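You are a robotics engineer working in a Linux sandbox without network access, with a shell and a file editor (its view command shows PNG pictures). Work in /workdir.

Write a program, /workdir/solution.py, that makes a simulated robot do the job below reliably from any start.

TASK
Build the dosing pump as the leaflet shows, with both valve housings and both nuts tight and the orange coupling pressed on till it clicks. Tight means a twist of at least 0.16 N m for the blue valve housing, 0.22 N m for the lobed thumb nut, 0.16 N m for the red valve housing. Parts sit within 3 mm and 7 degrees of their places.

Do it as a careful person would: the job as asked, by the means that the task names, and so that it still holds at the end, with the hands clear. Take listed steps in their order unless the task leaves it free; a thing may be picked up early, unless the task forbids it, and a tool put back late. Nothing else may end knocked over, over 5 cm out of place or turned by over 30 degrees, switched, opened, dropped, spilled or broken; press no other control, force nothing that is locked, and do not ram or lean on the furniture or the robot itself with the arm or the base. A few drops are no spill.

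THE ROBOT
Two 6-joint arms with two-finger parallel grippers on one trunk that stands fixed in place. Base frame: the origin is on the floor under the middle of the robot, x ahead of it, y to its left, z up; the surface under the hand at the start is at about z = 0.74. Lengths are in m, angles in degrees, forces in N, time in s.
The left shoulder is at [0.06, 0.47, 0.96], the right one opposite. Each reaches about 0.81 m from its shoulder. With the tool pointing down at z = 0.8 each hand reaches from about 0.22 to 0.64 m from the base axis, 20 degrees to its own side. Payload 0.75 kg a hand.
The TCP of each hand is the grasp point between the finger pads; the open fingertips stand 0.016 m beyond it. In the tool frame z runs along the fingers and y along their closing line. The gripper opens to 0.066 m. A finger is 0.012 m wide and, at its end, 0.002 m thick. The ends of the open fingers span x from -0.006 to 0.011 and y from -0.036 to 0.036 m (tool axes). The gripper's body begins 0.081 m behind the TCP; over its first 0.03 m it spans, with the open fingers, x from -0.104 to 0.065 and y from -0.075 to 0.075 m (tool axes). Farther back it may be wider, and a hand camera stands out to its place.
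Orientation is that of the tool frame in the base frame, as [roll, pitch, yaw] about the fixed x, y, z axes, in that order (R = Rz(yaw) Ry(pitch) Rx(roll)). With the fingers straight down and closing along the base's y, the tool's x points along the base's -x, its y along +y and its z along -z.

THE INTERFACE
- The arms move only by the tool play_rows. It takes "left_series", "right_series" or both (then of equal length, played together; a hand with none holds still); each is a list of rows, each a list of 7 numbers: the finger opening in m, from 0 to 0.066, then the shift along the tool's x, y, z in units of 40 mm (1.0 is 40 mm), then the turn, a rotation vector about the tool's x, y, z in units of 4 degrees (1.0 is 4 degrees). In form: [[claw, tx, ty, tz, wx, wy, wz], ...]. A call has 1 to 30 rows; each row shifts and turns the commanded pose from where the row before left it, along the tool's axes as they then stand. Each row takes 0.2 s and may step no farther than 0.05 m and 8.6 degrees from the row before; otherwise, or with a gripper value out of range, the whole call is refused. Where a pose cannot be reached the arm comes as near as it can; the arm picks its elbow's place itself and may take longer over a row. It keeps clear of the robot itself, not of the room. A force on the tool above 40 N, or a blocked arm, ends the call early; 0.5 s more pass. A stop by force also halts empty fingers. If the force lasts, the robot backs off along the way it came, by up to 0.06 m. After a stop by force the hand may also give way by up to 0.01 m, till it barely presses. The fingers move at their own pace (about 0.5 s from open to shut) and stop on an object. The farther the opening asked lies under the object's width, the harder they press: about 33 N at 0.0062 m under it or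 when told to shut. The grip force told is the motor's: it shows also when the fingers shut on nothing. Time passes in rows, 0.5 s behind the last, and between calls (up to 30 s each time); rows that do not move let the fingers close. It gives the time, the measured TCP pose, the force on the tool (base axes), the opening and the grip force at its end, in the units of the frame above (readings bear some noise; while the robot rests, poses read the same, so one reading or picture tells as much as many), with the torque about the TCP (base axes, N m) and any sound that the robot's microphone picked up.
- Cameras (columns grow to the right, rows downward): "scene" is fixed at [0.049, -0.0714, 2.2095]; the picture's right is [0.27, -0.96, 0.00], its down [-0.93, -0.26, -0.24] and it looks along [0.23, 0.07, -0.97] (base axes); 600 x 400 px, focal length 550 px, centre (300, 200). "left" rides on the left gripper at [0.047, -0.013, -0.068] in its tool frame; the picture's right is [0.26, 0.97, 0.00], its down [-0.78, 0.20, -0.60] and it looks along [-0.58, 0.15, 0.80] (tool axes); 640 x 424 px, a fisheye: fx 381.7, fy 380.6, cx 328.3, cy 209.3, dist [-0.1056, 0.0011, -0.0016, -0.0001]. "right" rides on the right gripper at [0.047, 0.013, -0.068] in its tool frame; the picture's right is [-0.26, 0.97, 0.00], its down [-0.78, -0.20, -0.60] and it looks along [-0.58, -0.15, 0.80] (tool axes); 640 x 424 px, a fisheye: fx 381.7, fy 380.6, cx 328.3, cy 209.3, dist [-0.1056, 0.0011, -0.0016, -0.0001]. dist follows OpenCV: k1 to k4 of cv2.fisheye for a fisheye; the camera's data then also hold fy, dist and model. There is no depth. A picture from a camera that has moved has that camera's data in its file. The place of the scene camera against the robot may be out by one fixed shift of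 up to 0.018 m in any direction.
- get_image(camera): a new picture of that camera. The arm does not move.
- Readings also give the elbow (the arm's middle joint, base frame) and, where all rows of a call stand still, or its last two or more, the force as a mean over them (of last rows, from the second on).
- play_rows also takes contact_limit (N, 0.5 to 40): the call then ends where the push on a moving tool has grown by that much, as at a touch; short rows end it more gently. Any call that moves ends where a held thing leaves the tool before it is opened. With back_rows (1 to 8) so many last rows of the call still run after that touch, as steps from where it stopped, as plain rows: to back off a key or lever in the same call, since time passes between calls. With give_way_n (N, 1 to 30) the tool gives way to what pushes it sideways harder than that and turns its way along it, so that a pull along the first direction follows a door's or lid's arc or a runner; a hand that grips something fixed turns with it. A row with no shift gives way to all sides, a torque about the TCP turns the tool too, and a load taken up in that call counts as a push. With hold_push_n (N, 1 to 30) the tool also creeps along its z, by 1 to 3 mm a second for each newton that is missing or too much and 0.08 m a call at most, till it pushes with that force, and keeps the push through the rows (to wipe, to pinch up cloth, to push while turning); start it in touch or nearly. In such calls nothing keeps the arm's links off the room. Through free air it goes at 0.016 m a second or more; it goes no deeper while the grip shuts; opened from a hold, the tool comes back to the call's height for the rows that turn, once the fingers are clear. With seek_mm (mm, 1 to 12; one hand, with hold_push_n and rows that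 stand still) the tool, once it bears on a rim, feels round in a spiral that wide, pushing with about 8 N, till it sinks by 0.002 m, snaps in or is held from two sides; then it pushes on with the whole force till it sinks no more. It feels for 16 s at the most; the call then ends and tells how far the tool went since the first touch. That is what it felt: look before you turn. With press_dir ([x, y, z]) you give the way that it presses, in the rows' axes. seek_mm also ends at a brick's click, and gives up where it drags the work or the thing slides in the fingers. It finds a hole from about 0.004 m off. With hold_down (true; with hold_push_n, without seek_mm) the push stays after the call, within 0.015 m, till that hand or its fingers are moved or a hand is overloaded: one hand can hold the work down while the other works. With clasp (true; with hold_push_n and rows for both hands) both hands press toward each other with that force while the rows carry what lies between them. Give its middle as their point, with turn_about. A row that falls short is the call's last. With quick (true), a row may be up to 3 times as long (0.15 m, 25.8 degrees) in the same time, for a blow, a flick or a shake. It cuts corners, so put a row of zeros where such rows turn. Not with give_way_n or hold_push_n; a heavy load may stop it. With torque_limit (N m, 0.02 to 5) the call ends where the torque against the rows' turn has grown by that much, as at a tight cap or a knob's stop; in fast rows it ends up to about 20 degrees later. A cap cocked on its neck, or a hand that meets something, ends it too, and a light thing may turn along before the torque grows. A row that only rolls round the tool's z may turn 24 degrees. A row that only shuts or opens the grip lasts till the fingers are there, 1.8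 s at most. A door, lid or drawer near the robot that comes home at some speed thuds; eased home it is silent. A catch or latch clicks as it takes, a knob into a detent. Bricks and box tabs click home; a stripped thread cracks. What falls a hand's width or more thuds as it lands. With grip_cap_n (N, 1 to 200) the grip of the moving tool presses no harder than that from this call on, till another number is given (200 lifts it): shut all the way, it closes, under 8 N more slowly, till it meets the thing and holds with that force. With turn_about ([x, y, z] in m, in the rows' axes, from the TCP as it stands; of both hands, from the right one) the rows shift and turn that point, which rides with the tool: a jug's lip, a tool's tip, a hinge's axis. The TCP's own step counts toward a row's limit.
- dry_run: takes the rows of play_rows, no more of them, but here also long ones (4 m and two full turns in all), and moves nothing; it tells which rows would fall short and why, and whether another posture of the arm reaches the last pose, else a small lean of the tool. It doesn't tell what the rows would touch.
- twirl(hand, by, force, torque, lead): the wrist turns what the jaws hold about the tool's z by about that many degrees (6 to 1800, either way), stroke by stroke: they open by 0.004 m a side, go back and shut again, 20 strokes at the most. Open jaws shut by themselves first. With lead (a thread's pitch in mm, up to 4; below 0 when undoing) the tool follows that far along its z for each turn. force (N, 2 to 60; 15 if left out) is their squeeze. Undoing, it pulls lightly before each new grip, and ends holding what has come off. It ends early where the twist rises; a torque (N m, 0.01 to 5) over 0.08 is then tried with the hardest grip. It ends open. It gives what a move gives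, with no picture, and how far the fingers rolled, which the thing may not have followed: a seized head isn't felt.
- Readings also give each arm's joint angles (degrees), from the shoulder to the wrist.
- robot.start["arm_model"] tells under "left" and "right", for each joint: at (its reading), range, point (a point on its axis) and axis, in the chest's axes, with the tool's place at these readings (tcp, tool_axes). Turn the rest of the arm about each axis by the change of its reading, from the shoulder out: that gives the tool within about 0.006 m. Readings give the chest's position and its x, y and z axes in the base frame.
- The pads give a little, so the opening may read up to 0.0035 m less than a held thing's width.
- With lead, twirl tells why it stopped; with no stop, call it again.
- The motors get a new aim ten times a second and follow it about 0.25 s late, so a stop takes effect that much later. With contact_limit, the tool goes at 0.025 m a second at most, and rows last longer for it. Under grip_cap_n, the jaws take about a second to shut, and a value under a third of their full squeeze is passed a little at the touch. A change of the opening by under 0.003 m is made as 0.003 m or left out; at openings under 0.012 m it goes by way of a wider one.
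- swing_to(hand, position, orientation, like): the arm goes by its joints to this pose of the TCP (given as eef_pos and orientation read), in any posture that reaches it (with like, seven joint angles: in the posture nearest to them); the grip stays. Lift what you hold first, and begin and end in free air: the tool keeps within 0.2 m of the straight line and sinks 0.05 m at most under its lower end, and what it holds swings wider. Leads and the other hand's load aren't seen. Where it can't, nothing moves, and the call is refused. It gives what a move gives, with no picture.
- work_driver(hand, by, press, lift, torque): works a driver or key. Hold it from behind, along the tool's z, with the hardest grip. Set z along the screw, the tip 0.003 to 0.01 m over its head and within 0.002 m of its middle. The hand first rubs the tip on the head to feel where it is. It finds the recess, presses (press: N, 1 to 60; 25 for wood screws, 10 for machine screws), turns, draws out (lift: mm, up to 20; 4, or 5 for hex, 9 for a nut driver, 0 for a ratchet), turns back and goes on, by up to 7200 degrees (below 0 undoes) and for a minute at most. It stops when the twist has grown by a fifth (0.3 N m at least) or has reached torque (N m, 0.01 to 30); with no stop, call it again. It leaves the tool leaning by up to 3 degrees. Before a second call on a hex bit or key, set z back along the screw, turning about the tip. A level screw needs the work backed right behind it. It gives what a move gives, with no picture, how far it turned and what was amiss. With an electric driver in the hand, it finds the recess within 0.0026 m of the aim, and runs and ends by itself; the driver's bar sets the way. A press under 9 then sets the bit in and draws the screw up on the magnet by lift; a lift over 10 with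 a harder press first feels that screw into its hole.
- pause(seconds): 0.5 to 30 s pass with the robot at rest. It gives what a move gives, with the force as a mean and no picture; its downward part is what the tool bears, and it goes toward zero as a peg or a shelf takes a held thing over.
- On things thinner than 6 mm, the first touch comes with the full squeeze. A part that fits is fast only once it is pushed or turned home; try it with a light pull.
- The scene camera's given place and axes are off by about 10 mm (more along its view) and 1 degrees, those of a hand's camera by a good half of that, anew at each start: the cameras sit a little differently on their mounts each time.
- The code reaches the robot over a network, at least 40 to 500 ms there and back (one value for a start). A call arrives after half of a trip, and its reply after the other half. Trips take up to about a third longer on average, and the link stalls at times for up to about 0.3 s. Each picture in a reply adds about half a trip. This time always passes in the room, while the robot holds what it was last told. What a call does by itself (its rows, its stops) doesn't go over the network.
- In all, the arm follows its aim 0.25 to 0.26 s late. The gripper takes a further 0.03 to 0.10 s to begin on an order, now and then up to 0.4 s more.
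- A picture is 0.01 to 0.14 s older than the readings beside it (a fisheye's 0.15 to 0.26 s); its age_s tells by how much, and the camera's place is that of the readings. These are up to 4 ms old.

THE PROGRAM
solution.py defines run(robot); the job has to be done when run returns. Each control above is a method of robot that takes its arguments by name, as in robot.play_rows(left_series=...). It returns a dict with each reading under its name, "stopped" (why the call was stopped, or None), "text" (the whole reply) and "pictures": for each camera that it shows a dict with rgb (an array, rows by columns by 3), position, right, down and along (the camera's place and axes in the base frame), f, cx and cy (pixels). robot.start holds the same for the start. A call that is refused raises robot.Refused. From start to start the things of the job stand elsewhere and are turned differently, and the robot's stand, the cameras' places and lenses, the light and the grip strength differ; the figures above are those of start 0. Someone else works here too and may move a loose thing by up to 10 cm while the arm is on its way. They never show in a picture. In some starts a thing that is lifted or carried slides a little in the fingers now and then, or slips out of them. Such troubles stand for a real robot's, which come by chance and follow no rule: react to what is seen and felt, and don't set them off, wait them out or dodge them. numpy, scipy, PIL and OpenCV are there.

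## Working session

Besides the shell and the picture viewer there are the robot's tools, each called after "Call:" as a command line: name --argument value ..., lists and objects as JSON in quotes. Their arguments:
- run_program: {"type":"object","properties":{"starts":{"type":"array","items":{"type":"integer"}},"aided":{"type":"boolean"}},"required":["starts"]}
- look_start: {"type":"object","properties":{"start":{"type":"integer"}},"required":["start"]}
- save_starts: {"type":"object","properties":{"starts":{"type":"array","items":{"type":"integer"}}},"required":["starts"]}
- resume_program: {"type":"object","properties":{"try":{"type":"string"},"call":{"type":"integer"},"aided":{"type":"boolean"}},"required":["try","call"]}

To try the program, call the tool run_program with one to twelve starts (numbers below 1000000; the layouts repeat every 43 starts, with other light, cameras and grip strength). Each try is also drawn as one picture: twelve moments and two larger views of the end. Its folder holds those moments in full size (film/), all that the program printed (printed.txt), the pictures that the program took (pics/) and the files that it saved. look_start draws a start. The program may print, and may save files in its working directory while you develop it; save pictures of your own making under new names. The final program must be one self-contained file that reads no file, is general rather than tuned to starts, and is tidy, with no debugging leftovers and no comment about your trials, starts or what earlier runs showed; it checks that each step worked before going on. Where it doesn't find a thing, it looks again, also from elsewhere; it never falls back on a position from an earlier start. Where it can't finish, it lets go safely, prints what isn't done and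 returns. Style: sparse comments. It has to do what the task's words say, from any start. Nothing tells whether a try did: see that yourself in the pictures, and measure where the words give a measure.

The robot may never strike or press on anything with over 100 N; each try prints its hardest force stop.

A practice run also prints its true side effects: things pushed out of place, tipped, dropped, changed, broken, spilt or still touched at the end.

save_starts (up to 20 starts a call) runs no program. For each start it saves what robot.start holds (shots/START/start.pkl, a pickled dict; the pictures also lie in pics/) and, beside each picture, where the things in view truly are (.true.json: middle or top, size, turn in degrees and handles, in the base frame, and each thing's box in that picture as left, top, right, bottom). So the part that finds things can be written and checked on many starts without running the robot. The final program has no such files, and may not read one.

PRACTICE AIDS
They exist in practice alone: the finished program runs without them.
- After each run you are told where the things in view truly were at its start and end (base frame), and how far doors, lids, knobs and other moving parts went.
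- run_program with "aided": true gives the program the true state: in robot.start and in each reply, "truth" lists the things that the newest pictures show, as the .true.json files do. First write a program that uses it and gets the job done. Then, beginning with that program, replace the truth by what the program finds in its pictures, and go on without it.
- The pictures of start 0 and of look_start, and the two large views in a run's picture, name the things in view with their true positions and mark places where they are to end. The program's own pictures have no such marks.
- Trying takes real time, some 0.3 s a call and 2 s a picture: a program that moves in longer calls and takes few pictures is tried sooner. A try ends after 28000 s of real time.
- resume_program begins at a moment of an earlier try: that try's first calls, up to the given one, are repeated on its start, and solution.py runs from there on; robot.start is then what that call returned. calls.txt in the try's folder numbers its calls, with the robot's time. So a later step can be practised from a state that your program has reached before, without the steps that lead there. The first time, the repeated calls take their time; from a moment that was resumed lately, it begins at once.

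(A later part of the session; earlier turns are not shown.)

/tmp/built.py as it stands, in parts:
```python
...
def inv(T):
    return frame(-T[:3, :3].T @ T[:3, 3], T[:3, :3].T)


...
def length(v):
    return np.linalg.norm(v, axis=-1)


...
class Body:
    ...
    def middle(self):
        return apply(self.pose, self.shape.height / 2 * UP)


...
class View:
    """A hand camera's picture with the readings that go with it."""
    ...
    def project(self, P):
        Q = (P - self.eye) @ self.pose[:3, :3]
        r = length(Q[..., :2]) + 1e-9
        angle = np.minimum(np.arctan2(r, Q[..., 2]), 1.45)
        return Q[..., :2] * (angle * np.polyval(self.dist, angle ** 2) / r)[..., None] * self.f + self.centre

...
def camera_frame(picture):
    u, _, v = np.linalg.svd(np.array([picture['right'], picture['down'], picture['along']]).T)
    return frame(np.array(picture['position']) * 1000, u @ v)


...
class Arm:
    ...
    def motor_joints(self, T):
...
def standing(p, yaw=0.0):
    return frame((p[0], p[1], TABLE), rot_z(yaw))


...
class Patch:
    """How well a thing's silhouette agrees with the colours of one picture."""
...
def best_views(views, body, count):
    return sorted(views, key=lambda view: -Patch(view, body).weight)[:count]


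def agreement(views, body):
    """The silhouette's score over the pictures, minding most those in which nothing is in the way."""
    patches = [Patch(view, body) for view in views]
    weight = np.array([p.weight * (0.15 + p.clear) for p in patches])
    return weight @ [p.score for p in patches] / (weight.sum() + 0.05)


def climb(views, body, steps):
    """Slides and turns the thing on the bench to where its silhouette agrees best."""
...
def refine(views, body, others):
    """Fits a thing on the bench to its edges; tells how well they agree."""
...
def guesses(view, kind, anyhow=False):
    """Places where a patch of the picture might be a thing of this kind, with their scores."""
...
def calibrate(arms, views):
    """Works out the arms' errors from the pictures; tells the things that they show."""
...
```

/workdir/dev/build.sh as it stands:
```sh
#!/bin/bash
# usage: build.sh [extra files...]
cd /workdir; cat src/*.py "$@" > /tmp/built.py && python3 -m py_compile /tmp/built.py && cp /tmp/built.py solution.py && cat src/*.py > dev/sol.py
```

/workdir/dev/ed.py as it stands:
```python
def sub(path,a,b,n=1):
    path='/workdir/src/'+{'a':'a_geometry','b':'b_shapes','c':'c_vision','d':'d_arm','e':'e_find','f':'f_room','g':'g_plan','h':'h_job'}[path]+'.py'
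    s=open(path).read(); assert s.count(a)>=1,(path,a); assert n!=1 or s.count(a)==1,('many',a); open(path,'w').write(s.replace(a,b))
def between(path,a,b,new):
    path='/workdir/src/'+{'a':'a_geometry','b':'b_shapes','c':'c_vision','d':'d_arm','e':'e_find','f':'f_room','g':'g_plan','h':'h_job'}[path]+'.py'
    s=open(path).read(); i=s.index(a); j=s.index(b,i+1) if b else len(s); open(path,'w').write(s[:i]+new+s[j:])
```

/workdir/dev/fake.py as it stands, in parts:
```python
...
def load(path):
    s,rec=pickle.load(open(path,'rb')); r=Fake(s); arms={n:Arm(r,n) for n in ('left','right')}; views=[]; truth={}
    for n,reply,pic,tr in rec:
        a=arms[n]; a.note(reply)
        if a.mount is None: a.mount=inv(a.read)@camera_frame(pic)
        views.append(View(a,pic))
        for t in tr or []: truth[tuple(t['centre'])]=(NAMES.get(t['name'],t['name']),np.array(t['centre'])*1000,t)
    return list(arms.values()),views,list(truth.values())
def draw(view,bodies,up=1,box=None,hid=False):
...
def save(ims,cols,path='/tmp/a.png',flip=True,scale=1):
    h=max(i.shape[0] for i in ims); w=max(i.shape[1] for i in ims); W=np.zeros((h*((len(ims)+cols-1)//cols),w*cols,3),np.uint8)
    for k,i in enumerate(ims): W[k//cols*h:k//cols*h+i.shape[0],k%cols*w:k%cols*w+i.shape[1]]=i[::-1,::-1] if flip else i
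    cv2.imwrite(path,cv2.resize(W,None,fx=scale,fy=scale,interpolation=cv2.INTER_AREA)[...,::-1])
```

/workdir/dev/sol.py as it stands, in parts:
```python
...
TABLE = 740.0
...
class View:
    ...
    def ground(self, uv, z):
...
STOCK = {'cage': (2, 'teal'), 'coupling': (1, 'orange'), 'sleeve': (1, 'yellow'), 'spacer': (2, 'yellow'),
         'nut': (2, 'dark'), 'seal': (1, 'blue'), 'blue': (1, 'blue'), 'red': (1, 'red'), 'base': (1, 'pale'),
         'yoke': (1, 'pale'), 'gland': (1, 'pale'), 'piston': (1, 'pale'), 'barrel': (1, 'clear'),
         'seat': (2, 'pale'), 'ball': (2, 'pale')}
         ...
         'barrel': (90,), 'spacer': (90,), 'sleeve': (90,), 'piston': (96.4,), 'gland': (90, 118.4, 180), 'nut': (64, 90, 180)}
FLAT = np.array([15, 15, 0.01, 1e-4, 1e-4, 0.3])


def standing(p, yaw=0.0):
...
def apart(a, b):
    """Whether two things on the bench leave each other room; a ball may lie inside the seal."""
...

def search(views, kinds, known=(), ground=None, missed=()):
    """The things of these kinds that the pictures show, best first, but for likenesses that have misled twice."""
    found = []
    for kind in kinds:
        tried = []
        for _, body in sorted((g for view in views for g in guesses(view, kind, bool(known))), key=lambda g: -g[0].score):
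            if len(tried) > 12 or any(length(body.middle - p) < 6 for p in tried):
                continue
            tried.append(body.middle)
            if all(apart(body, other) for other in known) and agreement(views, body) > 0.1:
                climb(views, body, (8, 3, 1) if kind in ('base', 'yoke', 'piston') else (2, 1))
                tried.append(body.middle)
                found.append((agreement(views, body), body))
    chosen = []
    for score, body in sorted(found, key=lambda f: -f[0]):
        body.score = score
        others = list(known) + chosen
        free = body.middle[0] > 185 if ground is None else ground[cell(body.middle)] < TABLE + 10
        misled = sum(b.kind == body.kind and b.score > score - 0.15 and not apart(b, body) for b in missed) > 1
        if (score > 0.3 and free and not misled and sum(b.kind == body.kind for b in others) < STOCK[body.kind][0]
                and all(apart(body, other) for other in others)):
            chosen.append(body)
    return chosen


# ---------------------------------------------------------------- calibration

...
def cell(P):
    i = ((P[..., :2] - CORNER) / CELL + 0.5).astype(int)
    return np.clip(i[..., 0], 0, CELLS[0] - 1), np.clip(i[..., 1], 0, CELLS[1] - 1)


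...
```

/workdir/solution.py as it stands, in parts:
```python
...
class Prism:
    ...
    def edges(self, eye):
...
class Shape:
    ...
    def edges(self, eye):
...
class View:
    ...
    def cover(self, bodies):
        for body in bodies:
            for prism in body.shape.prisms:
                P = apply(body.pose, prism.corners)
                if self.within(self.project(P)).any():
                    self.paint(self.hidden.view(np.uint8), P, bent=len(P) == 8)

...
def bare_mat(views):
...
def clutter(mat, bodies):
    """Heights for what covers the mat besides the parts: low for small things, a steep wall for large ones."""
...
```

View /tmp/a.png

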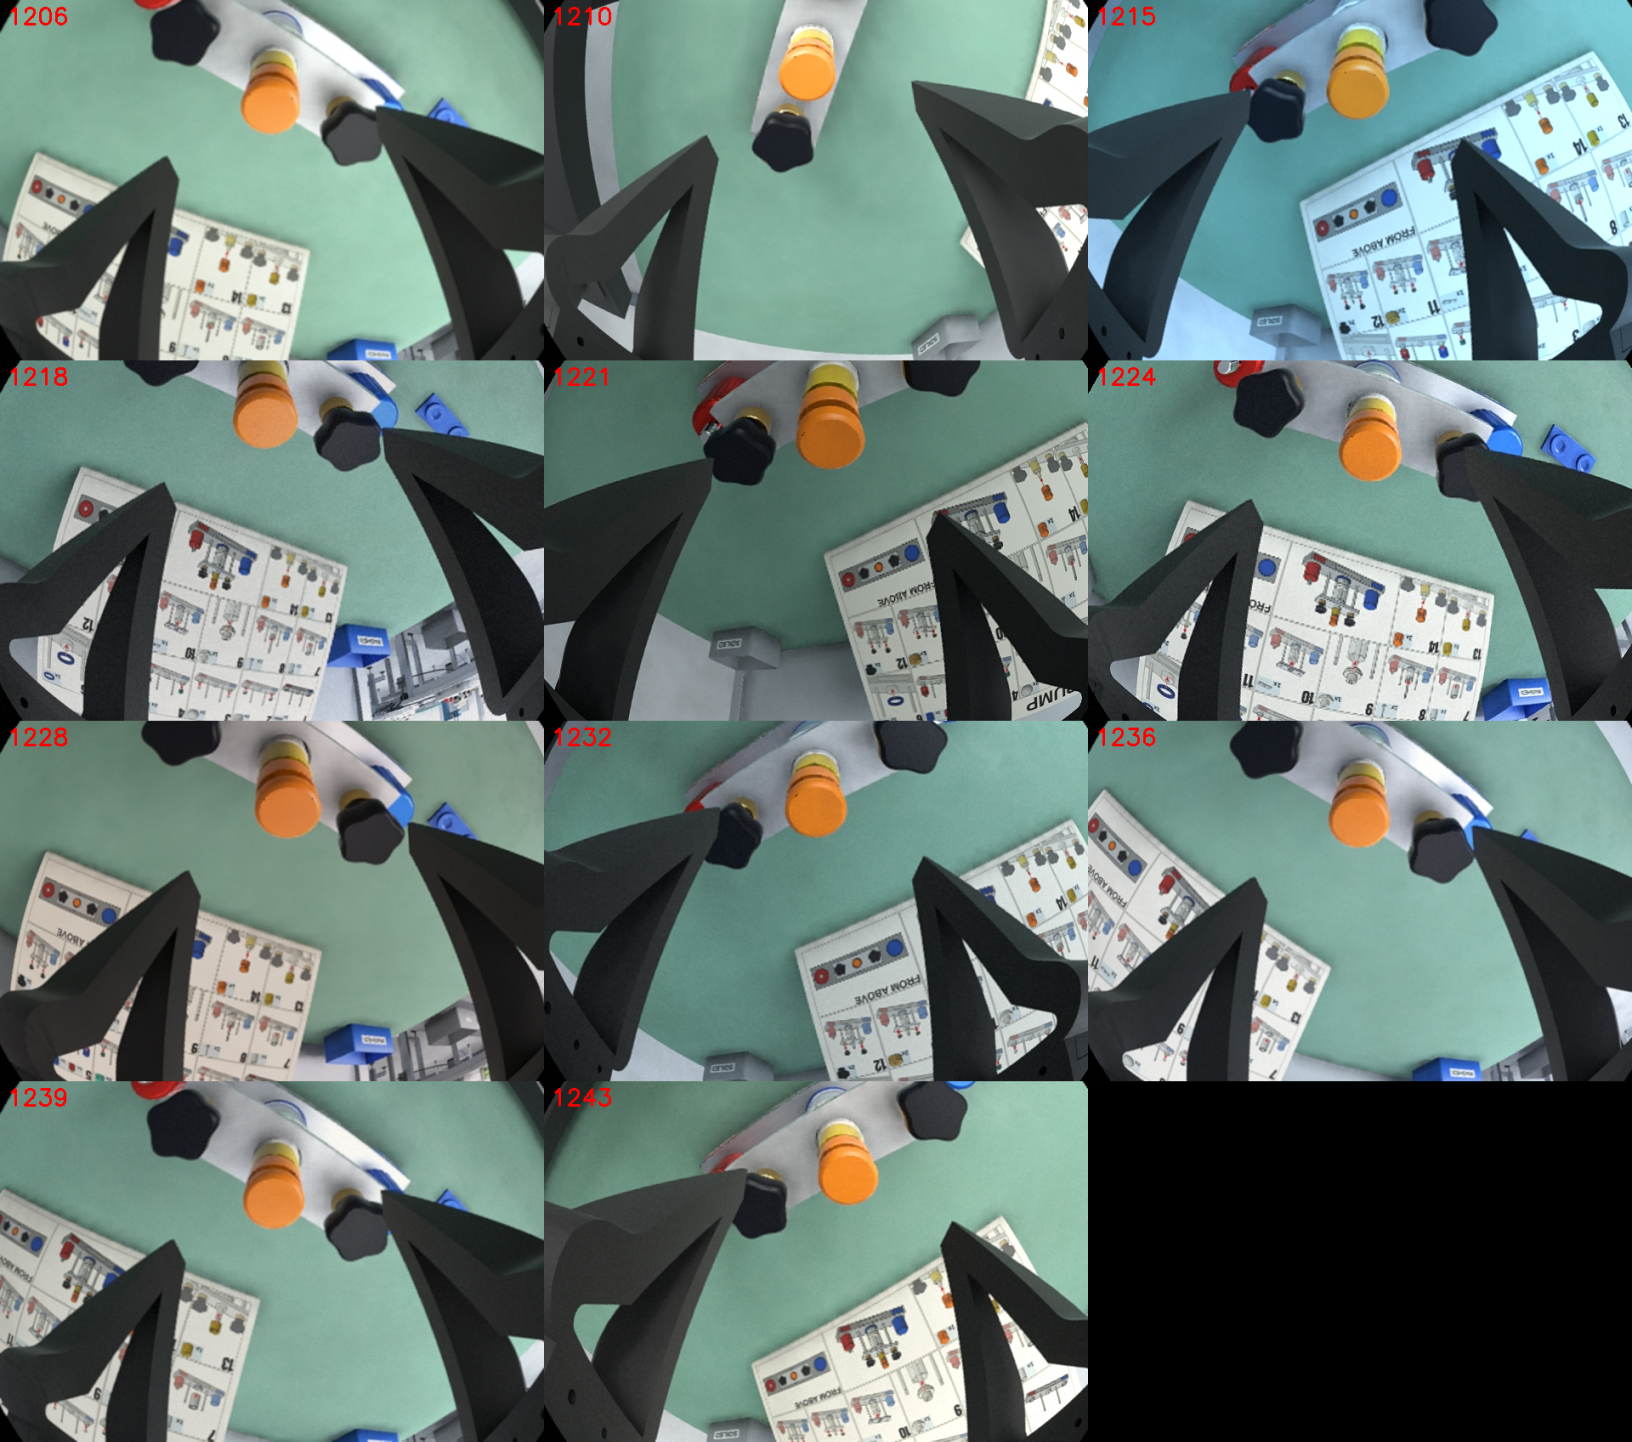

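```bash
cd /workdir; dev/build.sh dev/wrap.py; cp sol_070.py solution.py; cat dev/resurvey.py; grep -n "piston" src/b_shapes.py; sed -n 1,75p src/f_room.py; grep -v "play_rows$\|get_image$" runs/071_start1246/calls.txt | head
```

```text
# redoes the ground map of the batch's surveys with the present code
from fake import *
import json,glob
for s in range(1,13):
    run=f'/workdir/runs/034_start{s}'; d=pickle.load(open(run+'/ck_survey.pkl','rb')); arms=[]
    for st in d['arms']:
        a=Arm.__new__(Arm); a.__dict__.update(st); arms.append(a)
    pics=sorted([p for p in glob.glob(run+'/pics/*.png') if not p.split('/')[-1].startswith('000')],key=lambda p:int(p.split('/')[-1].split('_')[0]))
    ns=[json.loads(l)[0] for l in open(run+'/truth.jsonl')]; views=[]
    for p,n in zip(pics,ns):
        if n>d['n']: break
        pic=json.load(open(p[:-4]+'.json')); pic['rgb']=cv2.imread(p)[...,::-1].copy(); arm=arms['right' in p.split('/')[-1]]
        arm.read=camera_frame(pic)@inv(arm.mount); arm.joints=arm.motor_joints(arm.read); arm.opening=66; views.append(View(arm,pic))
    d['job']['ground']=clutter(bare_mat(views),[Body(*b[:2]) for b in d['loose']+[d['base']]]); pickle.dump(d,open(f'/workdir/dev/sv{s}.pkl','wb'))
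111:    'piston': turned((16.7, 0, 19), (5.8, 19, 119.5), (4.2, 119.5, 131)),
# ---------------------------------------------------------------- room for the hand

CELL, CORNER, CELLS = 2.0, np.array([60.0, -780.0]), (430, 780)
PLATFORM, PEDESTAL = np.array([174.0, 0, 865.0]), 108.0
MARGINS = (1, 3, 5, 8, 12, 18)


def block(xs, ys, zs, step=6.0):
    grid = np.meshgrid(*[np.linspace(a, b, int((b - a) / step) + 2) for a, b in (xs, ys, zs)])
    P = np.stack(grid, -1).reshape(-1, 3)
    return P[((P == P.min(0)) | (P == P.max(0))).any(1)]


PAD_CORNERS = np.array([[-6, 0, 16], [11, 0, 16]])
HAND_POINTS = np.vstack([block((-37, 30), (-75, 75), (-111, -81)), block((-104, -37), (-20, 20), (-111, -86)),
                         block((30, 65), (-25, 25), (-105, -70)), block((-42, 42), (-45, 45), (-220, -111), 9)])
FINGER_POINTS = np.vstack([(piece[:4] + (piece[4:8] - piece[:4]) * t).T @ [(1 - a) * (1 - b), (1 - a) * b, a * (1 - b), a * b]
                           for piece in (FINGER[0], FINGER[1][[0, 1, 2, 3, 8, 9, 10, 11]], FINGER[1][8:])
                           for t in np.linspace(0, 1, 13)
                           for a in np.linspace(0, 1, 7) for b in np.linspace(0, 1, 3)] + [PAD_CORNERS])


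def hand_points(opening):
    return np.vstack([HAND_POINTS, on_finger(FINGER_POINTS, 1, opening), on_finger(FINGER_POINTS, -1, opening)])


def fouls_stand(arm, q):
    """Whether the robot, which goes by its readings, might refuse these for coming too near its own stand."""
    P = apply(arm.motor_pose(q), HAND_POINTS) - [6, 0, 10]
    if P[:, 0].min() > PLATFORM[0]:
        return False
    by_pedestal = (length((P - arm.shoulder)[:, :2]) < PEDESTAL) & (P[:, 2] < arm.shoulder[2])
    return (by_pedestal | (P[:, 0] < PLATFORM[0]) & (P[:, 2] < PLATFORM[2])).any()


def cell(P):
    i = ((P[..., :2] - CORNER) / CELL + 0.5).astype(int)
    return np.clip(i[..., 0], 0, CELLS[0] - 1), np.clip(i[..., 1], 0, CELLS[1] - 1)


def disc(radius):
    return cv2.getStructuringElement(cv2.MORPH_ELLIPSE, (2 * int(round(radius / CELL)) + 1,) * 2)


def stamp(heights, body):
    for prism in body.shape.prisms:
        P = apply(body.pose, prism.corners)
        mask = np.zeros(CELLS, np.uint8)
        cv2.fillConvexPoly(mask, cv2.convexHull(np.int32((P[:, :2] - CORNER)[:, ::-1] / CELL * 8)), 1, shift=3)
        heights[mask > 0] = np.maximum(heights[mask > 0], P[:, 2].max())


def bare_mat(views):
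    P = np.dstack([*(np.mgrid[:CELLS[0], :CELLS[1]] * CELL + CORNER[:, None, None]), np.full(CELLS, TABLE)])
    seen, bare = np.zeros(CELLS), np.zeros(CELLS)
    for view in views:
        uv = view.project(P)
        clear = view.within(uv) & ~view.pick(view.hidden, uv)
        seen += clear
        bare += clear & view.pick(view.colour['mat'], uv)
    return (bare > 0) & (bare >= 0.2 * seen)


def clutter(mat, bodies):
    """Heights for what covers the mat besides the parts: low for small things, a steep wall for large ones."""
    parts = np.zeros(CELLS, np.float32)
    for body in bodies:
        stamp(parts, body)
    on_bench = np.maximum.accumulate(cv2.morphologyEx(np.uint8(mat), cv2.MORPH_OPEN, disc(8)), 0) > 0
    covered = np.uint8(on_bench & ~mat & (cv2.dilate(parts, disc(8)) == 0))
    wall = cv2.distanceTransform(cv2.morphologyEx(covered, cv2.MORPH_OPEN, disc(30)), cv2.DIST_L2, 5) * CELL
    ground = np.float32(TABLE + np.minimum(4 * wall, 260) + 6 * cv2.morphologyEx(covered, cv2.MORPH_OPEN, disc(4)))
    ground[~on_bench] = TABLE - 1
    ground[:cell(PLATFORM)[0]] = PLATFORM[2]
    return ground
129 281.1 s dry_run
144 296.2 s dry_run
159 318.4 s dry_run
161 321.3 s dry_run
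174 336.2 s dry_run
193 358.1 s dry_run
195 364.4 s dry_run
208 380.4 s dry_run
221 396.8 s dry_run
236 412.4 s dry_run
```

```bash
cd /workdir/dev; cat > t_92.py <<'E'
from fake import *
import json,glob,os
def arms_for(run):
    arms=[]
    for st in pickle.load(open('/workdir/runs/069_start1089/arms.pkl','rb')):
        a=Arm.__new__(Arm); a.__dict__.update(st); a.error=np.zeros(18); a.calibrated=False; a.held=None; arms.append(a)
    return arms
def pics_of(run):
    return sorted([p for p in glob.glob(f'/workdir/runs/{run}/pics/*t.png') if not p.split('/')[-1].startswith('000')],key=lambda p:int(p.split('/')[-1].split('_')[0]))
def view_of(arms,p):
    pic=json.load(open(p[:-4]+'.json')); pic['rgb']=cv2.imread(p)[...,::-1].copy(); arm=arms['right' in p.split('/')[-1]]
    arm.read=camera_frame(pic)@inv(arm.mount); arm.joints=arm.motor_joints(arm.read); arm.opening=66; v=View(arm,pic); v.name=p.split('/')[-1]; return v
if __name__=='__main__':
    run='071_start1246'; arms=arms_for(run); P=pics_of(run); print([p.split('/')[-1][:-4] for p in P[:62]])
    views=[view_of(arms,p) for p in P[:20]]; t=time.time()
    found=calibrate(arms,views); print(time.time()-t)
    for b in found: print(b.kind,b.middle.round(),round(b.score,2))
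    pickle.dump(([a.error for a in arms],[(b.kind,b.pose) for b in found]),open('/tmp/c1246.pkl','wb'))
    p=Body('piston',standing((423,-613))); climb(views,p,(8,3,1)); print(p.middle,agreement(views,p))
    for v in views:
        q=Patch(v,p)
        if q.weight: print(v.name,'share %.2f score %.2f own %.2f clear %.2f'%(q.share,q.score,q.own,q.clear),[(b.middle.round(),round(g.score,2)) for g,b in guesses(v,'piston') if length(b.middle-p.middle)<120])
    ims=[]
    for v in best_views(views,p,4):
        u=np.int32(v.project(p.middle)); box=np.r_[np.maximum(u-80,0),u+80]; im=draw(v,[p],2,box); m=cv2.resize(np.uint8(v.colour['pale'][box[1]:box[3],box[0]:box[2]])*255,None,fx=2,fy=2); ims+=[im,np.dstack([m]*3)]
    save(ims,4)
E
python3 t_92.py
```

```text
['005_left', '007_left', '010_left', '012_left', '015_left', '017_left', '020_left', '022_left', '025_left', '027_left', '031_right', '034_right', '037_right', '039_right', '042_right', '044_right', '047_right', '049_right', '052_right', '054_right', '059_left', '061_left', '064_left', '066_left', '069_left', '071_left', '074_left', '076_left', '079_left', '081_left', '085_right', '087_right', '090_right', '092_right', '094_right', '097_right', '099_right', '102_right', '104_right', '106_right', '111_left', '113_left', '115_left', '117_left', '120_left', '122_left', '124_left', '127_left', '129_left', '131_left', '135_right', '137_right', '139_right', '141_right', '144_right', '146_right', '148_right', '150_right', '153_right', '155_right', '161_right', '169_right']
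12.162242412567139
barrel [573.  86. 777.] 0.89
blue [271.  87. 765.] 0.88
cage [242. -87. 752.] 0.85
cage [413.  67. 752.] 0.84
spacer [ 299. -157.  746.] 0.78
seat [338. 252. 750.] 0.78
spacer [ 511. -421.  746.] 0.78
nut [ 434. -552.  752.] 0.77
base [ 434. -256.  815.] 0.77
sleeve [ 497. -599.  751.] 0.74
seat [ 553. -275.  750.] 0.73
red [ 581. -190.  761.] 0.72
nut [ 306. -275.  752.] 0.72
gland [ 424. -620.  757.] 0.69
seal [510. -44. 744.] 0.69
yoke [ 311. -368.  745.] 0.67
ball [ 498. -314.  748.] 0.63
coupling [ 390. -725.  753.] 0.61
ball [339.  45. 748.] 0.5
[ 425.  -620.   805.5] 0.5616542586719272
031_right.png share 1.00 score 0.58 own 0.76 clear 0.88 [(array([ 427., -617.,  806.]), np.float64(0.16))]
034_right.png share 1.00 score 0.53 own 0.67 clear 0.90 [(array([ 392., -726.,  806.]), np.float64(0.25)), (array([ 427., -618.,  806.]), np.float64(0.44))]
037_right.png share 1.00 score 0.60 own 0.79 clear 0.88 [(array([ 424., -620.,  806.]), np.float64(0.56))]
039_right.png share 0.97 score 0.54 own 0.78 clear 0.83 [(array([ 390., -725.,  806.]), np.float64(0.18)), (array([ 424., -619.,  806.]), np.float64(0.56))]
```

View /tmp/a.png

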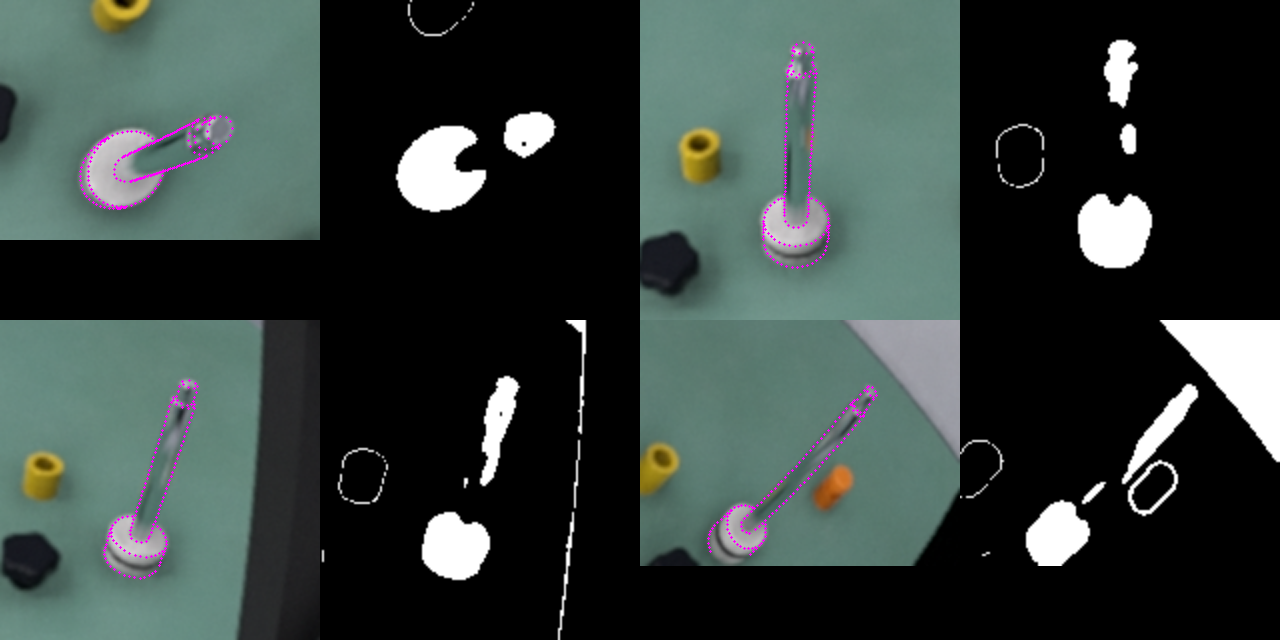

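```bash
cd /workdir/dev; cat > t_93.py <<'E'
from t_92 import *
run='071_start1246'; arms=arms_for(run); P=pics_of(run)
errors,found=pickle.load(open('/tmp/c1246.pkl','rb'))
for a,e in zip(arms,errors): a.error,a.calibrated=e,True
allv=[view_of(arms,p) for p in P[:60]]
for n in (20,40,60):
    views=allv[:n]
    print(n)
    for kind,xy in (('gland',(277,-609)),('gland',(424,-620)),('piston',(425,-620)),('piston',(277,-609))):
        b=Body(kind,standing(xy)); climb(views,b,(3,1)); a=agreement(views,b); s=refine(views,Body(kind,b.pose),[])
        print(' ',kind,b.middle.round(),'%.2f edges %.2f'%(a,s),[(v.name[:3],round(Patch(v,b).score,2),round(Patch(v,b).share,2)) for v in best_views(views,b,5) if Patch(v,b).weight],[(v.name[:3],round(g.score,2)) for v in views for g,c in guesses(v,kind) if length(c.middle-b.middle)<15] if n==20 else '')
g=Body('gland',standing((277,-609))); ims=[]
for v in best_views(allv,g,4):
    u=np.int32(v.project(g.middle)); box=np.r_[np.maximum(u-80,0),u+80]; im=draw(v,[g],2,box,hid=True); m=cv2.resize(np.uint8(v.colour['pale'][box[1]:box[3],box[0]:box[2]])*255,None,fx=2,fy=2); ims+=[im,np.dstack([m]*3)]
save(ims,4)
E
python3 t_93.py; grep -n "gland" ../src/b_shapes.py
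```

```text
20
  gland [ 276. -609.  757.] 0.67 edges 0.36 [('034', np.float64(0.69), np.float64(1.0)), ('047', np.float64(0.68), np.float64(1.0))] [('034', np.float64(0.55)), ('047', np.float64(0.61))]
  gland [ 425. -619.  757.] 0.69 edges 0.24 [('037', np.float64(0.62), np.float64(1.0)), ('034', np.float64(0.74), np.float64(1.0)), ('031', np.float64(0.76), np.float64(1.0)), ('039', np.float64(0.73), np.float64(0.93)), ('015', np.float64(0.52), np.float64(0.86))] [('031', np.float64(0.6)), ('034', np.float64(0.63)), ('037', np.float64(0.62)), ('039', np.float64(0.58))]
  piston [ 425. -620.  806.] 0.56 edges 0.74 [('037', np.float64(0.6), np.float64(1.0)), ('034', np.float64(0.53), np.float64(1.0)), ('031', np.float64(0.58), np.float64(1.0)), ('039', np.float64(0.54), np.float64(0.97))] [('031', np.float64(0.16)), ('034', np.float64(0.44)), ('037', np.float64(0.56)), ('039', np.float64(0.56))]
  piston [ 281. -604.  806.] 0.27 edges 0.17 [('034', np.float64(0.27), np.float64(1.0)), ('047', np.float64(0.33), np.float64(0.66))] [('034', np.float64(0.17)), ('047', np.float64(0.24))]
40
  gland [ 276. -609.  757.] 0.64 edges 0.72 [('034', np.float64(0.69), np.float64(1.0)), ('087', np.float64(0.68), np.float64(1.0)), ('085', np.float64(0.67), np.float64(1.0)), ('092', np.float64(0.55), np.float64(1.0)), ('106', np.float64(0.58), np.float64(1.0))] 
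  gland [ 425. -619.  757.] 0.71 edges 0.19 [('037', np.float64(0.62), np.float64(1.0)), ('090', np.float64(0.67), np.float64(1.0)), ('034', np.float64(0.74), np.float64(1.0)), ('092', np.float64(0.74), np.float64(1.0)), ('031', np.float64(0.76), np.float64(1.0))] 
  piston [ 426. -620.  806.] 0.56 edges 0.73 [('037', np.float64(0.6), np.float64(1.0)), ('034', np.float64(0.55), np.float64(1.0)), ('031', np.float64(0.57), np.float64(1.0)), ('104', np.float64(0.58), np.float64(1.0)), ('085', np.float64(0.56), np.float64(1.0))] 
  piston [ 282. -606.  806.] 0.23 edges 0.19 [('034', np.float64(0.25), np.float64(1.0)), ('087', np.float64(0.23), np.float64(1.0)), ('085', np.float64(0.24), np.float64(1.0)), ('092', np.float64(0.03), np.float64(1.0)), ('106', np.float64(0.25), np.float64(0.87))] 
60
  gland [ 276. -609.  757.] 0.65 edges 0.74 [('034', np.float64(0.69), np.float64(1.0)), ('087', np.float64(0.68), np.float64(1.0)), ('137', np.float64(0.69), np.float64(1.0)), ('085', np.float64(0.67), np.float64(1.0)), ('135', np.float64(0.57), np.float64(1.0))] 
  gland [ 425. -619.  757.] 0.71 edges 0.19 [('037', np.float64(0.62), np.float64(1.0)), ('090', np.float64(0.67), np.float64(1.0)), ('034', np.float64(0.74), np.float64(1.0)), ('092', np.float64(0.74), np.float64(1.0)), ('031', np.float64(0.76), np.float64(1.0))] 
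  piston [ 426. -620.  806.] 0.56 edges 0.73 [('037', np.float64(0.6), np.float64(1.0)), ('034', np.float64(0.55), np.float64(1.0)), ('031', np.float64(0.57), np.float64(1.0)), ('104', np.float64(0.58), np.float64(1.0)), ('085', np.float64(0.56), np.float64(1.0))] 
  piston [ 280. -604.  806.] 0.23 edges 0.20 [('034', np.float64(0.27), np.float64(1.0)), ('087', np.float64(0.28), np.float64(1.0)), ('137', np.float64(0.26), np.float64(1.0)), ('085', np.float64(0.26), np.float64(1.0)), ('135', np.float64(0.25), np.float64(1.0))] 
112:    'gland': turned((16.5, 0, 7.7), (21.8, 7.7, 15.7), (11.8, 15.7, 34.2), bores=(6.2, 6.2)),
```

View /tmp/a.png

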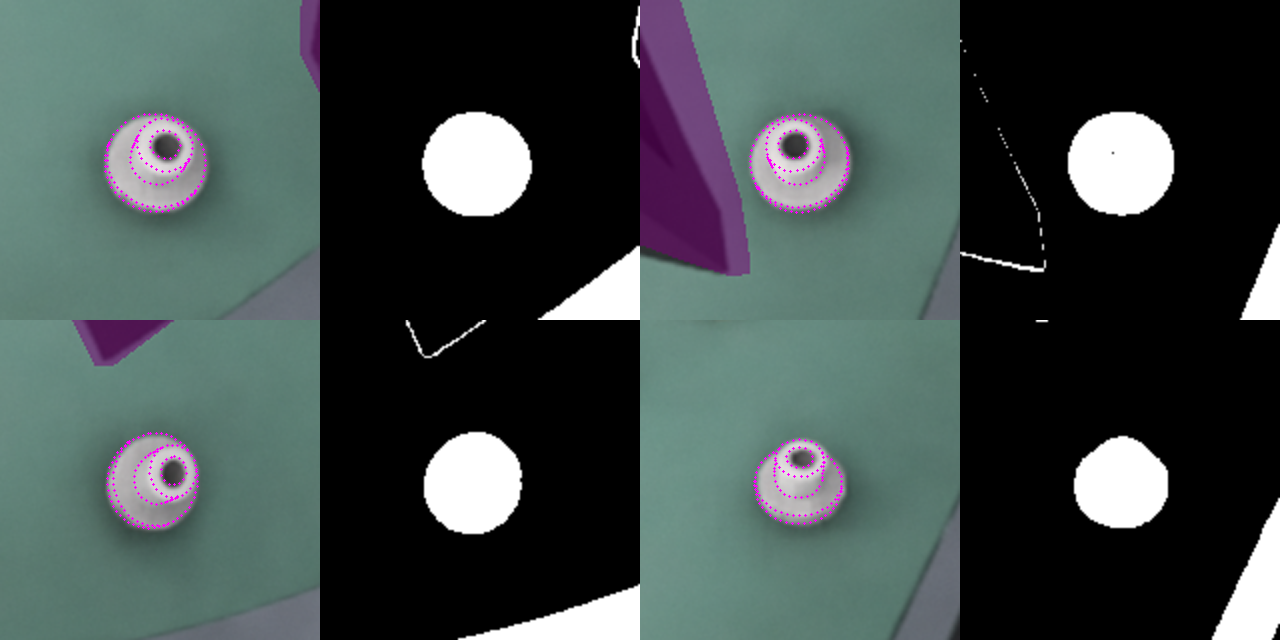

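```bash
cd /workdir/dev; cat > e3.py <<'E'
from ed import *
between('e',"""                found.append((agreement(views, body), body))
""","""# ---------------------------------------------------------------- calibration""","""                body.score = agreement(views, body)
                free = body.middle[0] > 185 if ground is None else ground[cell(body.middle)] < TABLE + 10
                misled = sum(b.kind == kind and b.score > body.score - 0.15 and not apart(b, body) for b in missed) > 1
                if body.score > LEAST_SCORE and free and not misled and all(apart(body, other) for other in known):
                    found.append(body)
    return allot(found, known)


""")
sub('e',"""def search(views, kinds""","""def allot(likenesses, known):
    \"\"\"Those likenesses that agree best all told, with no place taken twice and no kind there too often.\"\"\"
    def in_turn(order):
        taken = []
        for body in order:
            if sum(b.kind == body.kind for b in (*known, *taken)) < STOCK[body.kind][0] and rivals[body].isdisjoint(taken):
                taken.append(body)
        return sorted(taken, key=lambda body: -body.score)

    ranked = sorted(likenesses, key=lambda body: -body.score)
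    rivals = {body: {other for other in ranked if not apart(body, other)} for body in ranked}
    chosen = []
    for first in ranked:
        chosen = max(chosen, in_turn([first] + chosen + ranked), key=lambda bodies: sum(b.score - LEAST_SCORE for b in bodies))
    return chosen


def search(views, kinds""")
sub('e',"""FLAT = np.array([15, 15, 0.01, 1e-4, 1e-4, 0.3])
""","""FLAT = np.array([15, 15, 0.01, 1e-4, 1e-4, 0.3])
LEAST_SCORE = 0.3
""")
E
python3 e3.py; cd ..; dev/build.sh dev/wrap.py; cp sol_070.py solution.py; sed -n '/^def search/,/^# ----/p' src/e_find.py; cd dev; cat > t_94.py <<'E'
from t_92 import *
import sol
run=sys.argv[1]; arms=arms_for(run); P=pics_of(run); log=[]
inner=sol.allot
def spy(like,known):
    t=time.time(); chosen=inner(like,known); t=time.time()-t
    ranked=sorted(like,key=lambda b:-b.score); riv={b:{o for o in ranked if not apart(b,o)} for b in ranked}
    def greedy(order):
        out=[]
        for b in order:
            if sum(o.kind==b.kind for o in out)<STOCK[b.kind][0] and riv[b].isdisjoint(out): out.append(b)
        return out
    worth=lambda bs:sum(b.score-0.3 for b in bs); g=greedy(ranked)
    alts=[(worth(chosen)-worth(a),f) for f in ranked if f not in chosen and not any(o.kind==f.kind for o in riv[f]&set(chosen)) for a in [greedy([f]+chosen+ranked)]]
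    alts.sort(key=front)
    log.append('%d cands %.1fs n %d/%d same %s next '%(len(like),t,len(g),len(chosen),set(g)==set(chosen))+'; '.join('%.2f %s %.2f@%s'%(d,f.kind,f.score,[o.kind for o in riv[f]&set(chosen)]) for d,f in alts[:2]))
    return chosen
sol.allot=spy
views=[view_of(arms,p) for p in P[:20]]
found=calibrate(arms,views)
print(run,log[-1],'| first:',log[0].split(' next')[0],'| low',[(b.kind,round(float(b.score),2)) for b in found if b.score<0.5], [(b.kind,b.middle[:2].round()) for b in found if b.kind in('piston','gland')])
E
nproc; ls ../runs | grep ^071 | OMP_NUM_THREADS=1 OPENBLAS_NUM_THREADS=1 xargs -P 4 -n 1 python3 t_94.py
```

```text
def search(views, kinds, known=(), ground=None, missed=()):
    """The things of these kinds that the pictures show, best first, but for likenesses that have misled twice."""
    found = []
    for kind in kinds:
        tried = []
        for _, body in sorted((g for view in views for g in guesses(view, kind, bool(known))), key=lambda g: -g[0].score):
            if len(tried) > 12 or any(length(body.middle - p) < 6 for p in tried):
                continue
            tried.append(body.middle)
            if all(apart(body, other) for other in known) and agreement(views, body) > 0.1:
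                climb(views, body, (8, 3, 1) if kind in ('base', 'yoke', 'piston') else (2, 1))
                tried.append(body.middle)
                body.score = agreement(views, body)
                free = body.middle[0] > 185 if ground is None else ground[cell(body.middle)] < TABLE + 10
                misled = sum(b.kind == kind and b.score > body.score - 0.15 and not apart(b, body) for b in missed) > 1
                if body.score > LEAST_SCORE and free and not misled and all(apart(body, other) for other in known):
                    found.append(body)
    return allot(found, known)


# ---------------------------------------------------------------- calibration
2
071_start1218 51 cands 0.3s n 20/20 same True next 0.01 red 0.77@[]; 0.38 gland 0.68@['piston'] | first: 49 cands 0.2s n 20/20 same True | low [] [('gland', array([ 419., -495.])), ('piston', array([ 496., -306.]))]
071_start1210 51 cands 0.2s n 20/20 same True next 0.25 red 0.48@[]; 0.43 blue 0.39@[] | first: 53 cands 0.1s n 20/20 same True | low [('ball', 0.5)] [('gland', array([ 514., -191.])), ('piston', array([ 267., -195.]))]
071_start1206 50 cands 0.2s n 20/20 same True next 0.40 gland 0.65@['piston']; 0.40 gland 0.65@['piston'] | first: 50 cands 0.1s n 20/20 same True | low [('ball', 0.46)] [('gland', array([ 547., -154.])), ('piston', array([483.,  29.]))]
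071_start1215 41 cands 0.2s n 20/20 same True next 0.43 gland 0.69@['piston']; 0.43 gland 0.69@['piston'] | first: 42 cands 0.2s n 20/20 same True | low [('ball', 0.49), ('ball', 0.47)] [('gland', array([279., -29.])), ('piston', array([ 529., -243.]))]
071_start1221 43 cands 0.2s n 20/20 same True next 0.30 gland 0.68@['piston']; 0.30 gland 0.68@['piston'] | first: 46 cands 0.2s n 20/20 same True | low [('piston', 0.48)] [('gland', array([611.,  52.])), ('piston', array([ 427., -312.]))]
071_start1232 51 cands 0.2s n 20/20 same True next 0.35 base 0.39@[]; 0.42 gland 0.67@['piston'] | first: 51 cands 0.2s n 20/20 same True | low [] [('gland', array([ 492., -183.])), ('piston', array([ 355., -440.]))]
071_start1224 46 cands 0.2s n 20/20 same True next 0.19 gland 0.65@['piston']; 0.48 gland 0.34@[] | first: 48 cands 0.2s n 20/20 same True | low [('coupling', 0.49), ('piston', 0.33)] [('gland', array([ 625., -429.])), ('piston', array([ 617., -254.]))]
071_start1228 52 cands 0.3s n 20/20 same True next 0.00 red 0.73@[]; 0.31 gland 0.70@['piston'] | first: 52 cands 0.2s n 20/20 same True | low [] [('gland', array([589., -60.])), ('piston', array([ 478., -336.]))]
071_start1246 47 cands 0.1s n 19/20 same False next 0.23 gland 0.69@['piston']; 0.23 gland 0.69@['piston'] | first: 45 cands 0.2s n 19/20 same False | low [] [('gland', array([ 275., -609.])), ('piston', array([ 425., -620.]))]
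071_start1236 44 cands 0.1s n 20/20 same True next 0.15 gland 0.65@['piston']; 0.43 base 0.35@[] | first: 44 cands 0.2s n 20/20 same True | low [('ball', 0.44), ('piston', 0.32)] [('gland', array([ 377., -125.])), ('piston', array([ 599., -124.]))]
071_start1243 45 cands 0.3s n 19/19 same True next 0.13 gland 0.67@[]; 0.13 gland 0.67@[] | first: 44 cands 0.2s n 19/19 same True | low [('ball', 0.49), ('ball', 0.48)] [('gland', array([ 254., -388.]))]
071_start1239 52 cands 0.1s n 20/20 same True next 0.20 gland 0.69@['piston']; 0.20 gland 0.69@['piston'] | first: 49 cands 0.2s n 20/20 same True | low [('ball', 0.49), ('piston', 0.42)] [('gland', array([ 229., -204.])), ('piston', array([ 527., -278.]))]
```

```bash
cd /workdir/dev; cat > t_95.py <<'E'
from t_92 import *
import sol
TR={1206:(479,28),1210:(272,-193),1215:(531,-239),1218:(493,-304),1221:(426,-311),1224:(609,-258),1228:(480,-333),1232:(359,-437),1236:(594,-128),1239:(526,-276),1243:(530,71),1246:(423,-613)}
run=sys.argv[1]; arms=arms_for(run); P=pics_of(run); true=np.array(TR[int(run[-4:])])
views=[view_of(arms,p) for p in P[:20]]
found=calibrate(arms,views)
pickle.dump(([a.error for a in arms],[(b.kind,b.pose) for b in found]),open('/tmp/c%s.pkl'%run[-4:],'wb'))
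tried=[];out=[]
for g,body in sorted((g for view in views for g in guesses(view,'piston')),key=lambda g:-g[0].score):
    if any(length(body.middle-p)<6 for p in tried): continue
    n=len(tried); tried.append(body.middle); a0=agreement(views,body)
    if a0>0.1 or length(body.middle[:2]-true)<20:
        climb(views,body,(8,3,1)); tried.append(body.middle); a=agreement(views,body); s=refine(views,body,[])
        on=[b.kind for b in found if not apart(b,body)]
        out.append('%s#%d %.2f/%.2f/%.2f%s'%('*'*int(length(body.middle[:2]-true)<15),n,a0,a,s,on or body.middle[:2].round()))
print(run,' '.join(out))
E
ls ../runs | grep ^071 | OMP_NUM_THREADS=1 OPENBLAS_NUM_THREADS=1 xargs -P 2 -n 1 python3 t_95.py
```

```text
071_start1206 *#0 0.51/0.57/0.81['piston'] #2 0.12/0.13/0.22['barrel'] #6 0.24/0.26/0.09['coupling'] #10 0.23/0.23/0.12['seat'] #12 0.11/0.20/0.20['red'] #16 0.11/0.12/0.12['yoke']
071_start1210 *#0 0.54/0.62/0.78['piston'] #2 0.21/0.27/0.13['seat'] #4 0.13/0.21/0.16['yoke'] #7 0.26/0.26/0.11['coupling'] #10 0.15/0.22/0.24['gland'] #12 0.18/0.21/0.09[309. 405.] #15 0.23/0.26/0.13['coupling']
071_start1215 *#0 0.61/0.61/0.82['piston'] #3 0.21/0.25/0.22['gland'] #5 0.33/0.34/0.13['seat'] #7 0.23/0.23/0.18[257. 450.] #10 0.19/0.25/0.21['gland'] #13 0.13/0.18/0.11['yoke'] #15 0.13/0.14/0.10['yoke'] #23 0.11/0.19/0.18['red']
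071_start1218 *#0 0.31/0.60/0.75['piston'] #2 0.14/0.26/0.21['gland'] #4 0.31/0.32/0.19['seat'] #7 0.20/0.24/0.12['seat'] #10 0.19/0.21/0.13['coupling'] #14 0.14/0.16/0.13['yoke'] #16 0.12/0.19/0.10['yoke'] #18 0.12/0.17/0.17[533. 209.] #20 0.11/0.14/0.08['yoke']
071_start1221 *#0 0.39/0.50/0.74['piston'] #3 0.26/0.26/0.19['coupling'] #7 0.10/0.15/0.12['yoke'] #12 0.13/0.15/0.11['yoke']
071_start1224 *#0 0.29/0.32/0.77['piston'] #2 0.24/0.29/0.20['seat'] #5 0.15/0.17/0.08['yoke'] #7 0.18/0.21/0.22['gland'] #11 0.13/0.16/0.13['yoke']
071_start1228 *#0 0.50/0.57/0.70['piston'] #2 0.16/0.19/0.14['barrel'] #4 0.14/0.17/0.21['gland'] #6 0.34/0.37/0.15['seat'] #9 0.36/0.37/0.10['seat'] #11 0.22/0.25/0.14['seat'] #14 0.15/0.16/0.17['coupling'] #17 0.10/0.15/0.21['gland']
071_start1232 *#0 0.51/0.57/0.39['piston'] #4 0.31/0.33/0.14['seat'] #6 0.16/0.18/0.18['coupling'] #8 0.15/0.17/0.14['yoke'] #10 0.10/0.11/0.11['yoke'] #13 0.13/0.14/0.15['yoke'] #15 0.18/0.19/0.26['gland'] #17 0.15/0.18/0.14['red'] #19 0.22/0.24/0.21['seat']
071_start1236 #0 0.30/0.30/0.17['seat'] #2 0.24/0.24/0.14['yoke'] #4 0.22/0.23/0.11['yoke'] *#6 0.19/0.32/0.74['piston'] #8 0.15/0.16/0.26['gland'] #11 0.13/0.13/0.18['barrel'] #13 0.26/0.29/0.14['seat'] #15 0.15/0.23/0.25['gland'] #17 0.26/0.26/0.09['coupling'] #20 0.13/0.23/0.10['yoke'] #22 0.13/0.24/0.14['yoke'] #25 0.10/0.11/0.25[ 665. -389.]
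071_start1239 *#0 0.40/0.43/0.80['piston'] #3 0.24/0.27/0.22['gland'] #7 0.10/0.18/0.10['yoke'] #9 0.20/0.21/0.13['coupling'] #11 0.29/0.30/0.15['seat'] #16 0.15/0.16/0.31[497. 275.] #21 0.21/0.23/0.18['seat'] #23 0.15/0.21/0.13['coupling'] #25 0.19/0.25/0.16['yoke']
071_start1243 *#1 0.23/0.26/0.80[527.  71.] #3 0.28/0.29/0.19['seat'] #7 0.19/0.23/0.09['yoke'] #9 0.18/0.20/0.09['barrel'] #11 0.20/0.25/0.07['coupling'] #13 0.12/0.12/0.08['yoke']
071_start1246 #0 0.13/0.18/0.21['seat'] *#2 0.52/0.57/0.75['piston'] #5 0.31/0.38/0.21['seat'] #7 0.14/0.17/0.12['barrel'] #9 0.19/0.21/0.17['coupling'] #11 0.18/0.27/0.17['gland']
```

```bash
cd /workdir/dev; cat > e4.py <<'E'
from ed import *
sub('e',"""                body.score = agreement(views, body)
""","""                body.score = agreement(views, body)
                if kind == 'piston':
                    # Its shiny rod may take on the mat's colour, but keeps its edges.
                    body.score = max(body.score, (body.score + refine(views, body, known)) / 2)
""")
sub('e',"""            if len(tried) > 12 or any(""","""            if len(tried) > (24 if kind == 'piston' else 12) or any(""")
E
python3 e4.py; cd ..; dev/build.sh dev/wrap.py; cp sol_070.py solution.py; cd dev; cat >> t_94.py <<'E'
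sol.allot=inner
known=[b for b in found if b.kind!='piston']; ground=clutter(bare_mat(views),found); p=[b for b in found if b.kind=='piston'][0]
seq=[]; res=[]
for v in views[::2]:
    v.cover(known); seq.append(v)
    res+=[(len(seq),b.middle[:2].round().tolist() if length((b.middle-p.middle)[:2])>10 else 'ok',round(float(b.score),2)) for b in search(seq,['piston'],known,ground)] if len(res)<2 else []
print('    piston %.2f'%p.score,res,flush=True)
E
ls ../runs | grep ^071 | OMP_NUM_THREADS=1 OPENBLAS_NUM_THREADS=1 xargs -P 2 -n 1 python3 t_94.py; cd ..; for s in 1224 1246 1210; do grep -v "play_rows$\|get_image$\|dry_run$" runs/071_start$s/calls.txt | head -5; done
```

```text
071_start1206 48 cands 0.1s n 20/20 same True next 0.44 sleeve 0.59@['coupling']; 0.51 blue 0.36@[] | first: 51 cands 0.1s n 20/20 same True | low [('ball', 0.46)] [('gland', array([ 547., -154.])), ('piston', array([483.,  29.]))]
    piston 0.69 [(3, 'ok', 0.62), (4, 'ok', 0.51)]
071_start1210 52 cands 0.1s n 20/20 same True next 0.24 red 0.48@[]; 0.43 blue 0.39@[] | first: 53 cands 0.1s n 20/20 same True | low [('ball', 0.5)] [('gland', array([ 514., -191.])), ('piston', array([ 267., -195.]))]
    piston 0.69 [(6, 'ok', 0.65), (7, 'ok', 0.52)]
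071_start1215 41 cands 0.1s n 20/20 same True next 0.46 blue 0.38@[]; 0.46 blue 0.38@[] | first: 42 cands 0.1s n 20/20 same True | low [('ball', 0.49), ('ball', 0.47)] [('gland', array([279., -29.])), ('piston', array([ 529., -243.]))]
    piston 0.71 [(8, 'ok', 0.55), (9, 'ok', 0.59)]
071_start1218 52 cands 0.1s n 20/20 same True next 0.00 red 0.77@[]; 0.23 ball 0.30@[] | first: 49 cands 0.1s n 20/20 same True | low [] [('gland', array([ 419., -495.])), ('piston', array([ 496., -306.]))]
    piston 0.67 [(3, 'ok', 0.57), (4, 'ok', 0.57)]
071_start1221 44 cands 0.1s n 20/20 same True next 0.42 gland 0.68@['piston']; 0.42 gland 0.68@['piston'] | first: 46 cands 0.1s n 20/20 same True | low [] [('gland', array([611.,  52.])), ('piston', array([ 427., -312.]))]
    piston 0.61 [(3, 'ok', 0.56), (4, 'ok', 0.56)]
071_start1224 46 cands 0.1s n 20/20 same True next 0.41 gland 0.65@['piston']; 0.48 gland 0.33@[] | first: 48 cands 0.1s n 20/20 same True | low [('coupling', 0.5)] [('gland', array([ 625., -429.])), ('piston', array([ 617., -254.]))]
    piston 0.55 [(8, [559.0, -231.0], 0.41), (9, [559.0, -231.0], 0.42)]
071_start1232 50 cands 0.1s n 20/20 same True next 0.35 base 0.39@[]; 0.42 gland 0.67@['piston'] | first: 51 cands 0.1s n 20/20 same True | low [] [('gland', array([ 492., -183.])), ('piston', array([ 355., -440.]))]
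    piston 0.57 [(6, 'ok', 0.59), (7, 'ok', 0.62)]
071_start1228 53 cands 0.1s n 20/20 same True next 0.00 red 0.73@[]; 0.35 base 0.38@[] | first: 52 cands 0.1s n 20/20 same True | low [] [('gland', array([589., -60.])), ('piston', array([ 478., -336.]))]
    piston 0.62 [(7, 'ok', 0.54), (8, 'ok', 0.55)]
071_start1236 44 cands 0.1s n 20/20 same True next 0.36 gland 0.65@['piston']; 0.43 base 0.35@[] | first: 44 cands 0.1s n 20/20 same True | low [('ball', 0.44)] [('gland', array([ 377., -125.])), ('piston', array([ 599., -125.]))]
    piston 0.53 [(8, [541.0, -145.0], 0.5), (9, [535.0, -111.0], 0.48)]
071_start1239 52 cands 0.1s n 20/20 same True next 0.39 gland 0.69@['piston']; 0.39 gland 0.69@['piston'] | first: 49 cands 0.1s n 20/20 same True | low [('ball', 0.49)] [('gland', array([ 229., -204.])), ('piston', array([ 527., -277.]))]
    piston 0.62 [(3, 'ok', 0.73), (4, 'ok', 0.73)]
071_start1243 47 cands 0.1s n 20/20 same True next 0.35 gland 0.67@['piston']; 0.35 gland 0.67@['piston'] | first: 45 cands 0.1s n 20/20 same True | low [('ball', 0.49), ('ball', 0.48)] [('gland', array([ 254., -388.])), ('piston', array([527.,  71.]))]
    piston 0.52 [(3, [485.0, 113.0], 0.38), (4, [464.0, 72.0], 0.35)]
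071_start1246 47 cands 0.1s n 19/20 same False next 0.32 gland 0.69@['piston']; 0.32 gland 0.69@['piston'] | first: 45 cands 0.1s n 19/20 same False | low [] [('gland', array([ 276., -609.])), ('piston', array([ 425., -620.]))]
    piston 0.65 [(6, 'ok', 0.51), (7, 'ok', 0.6)]
```

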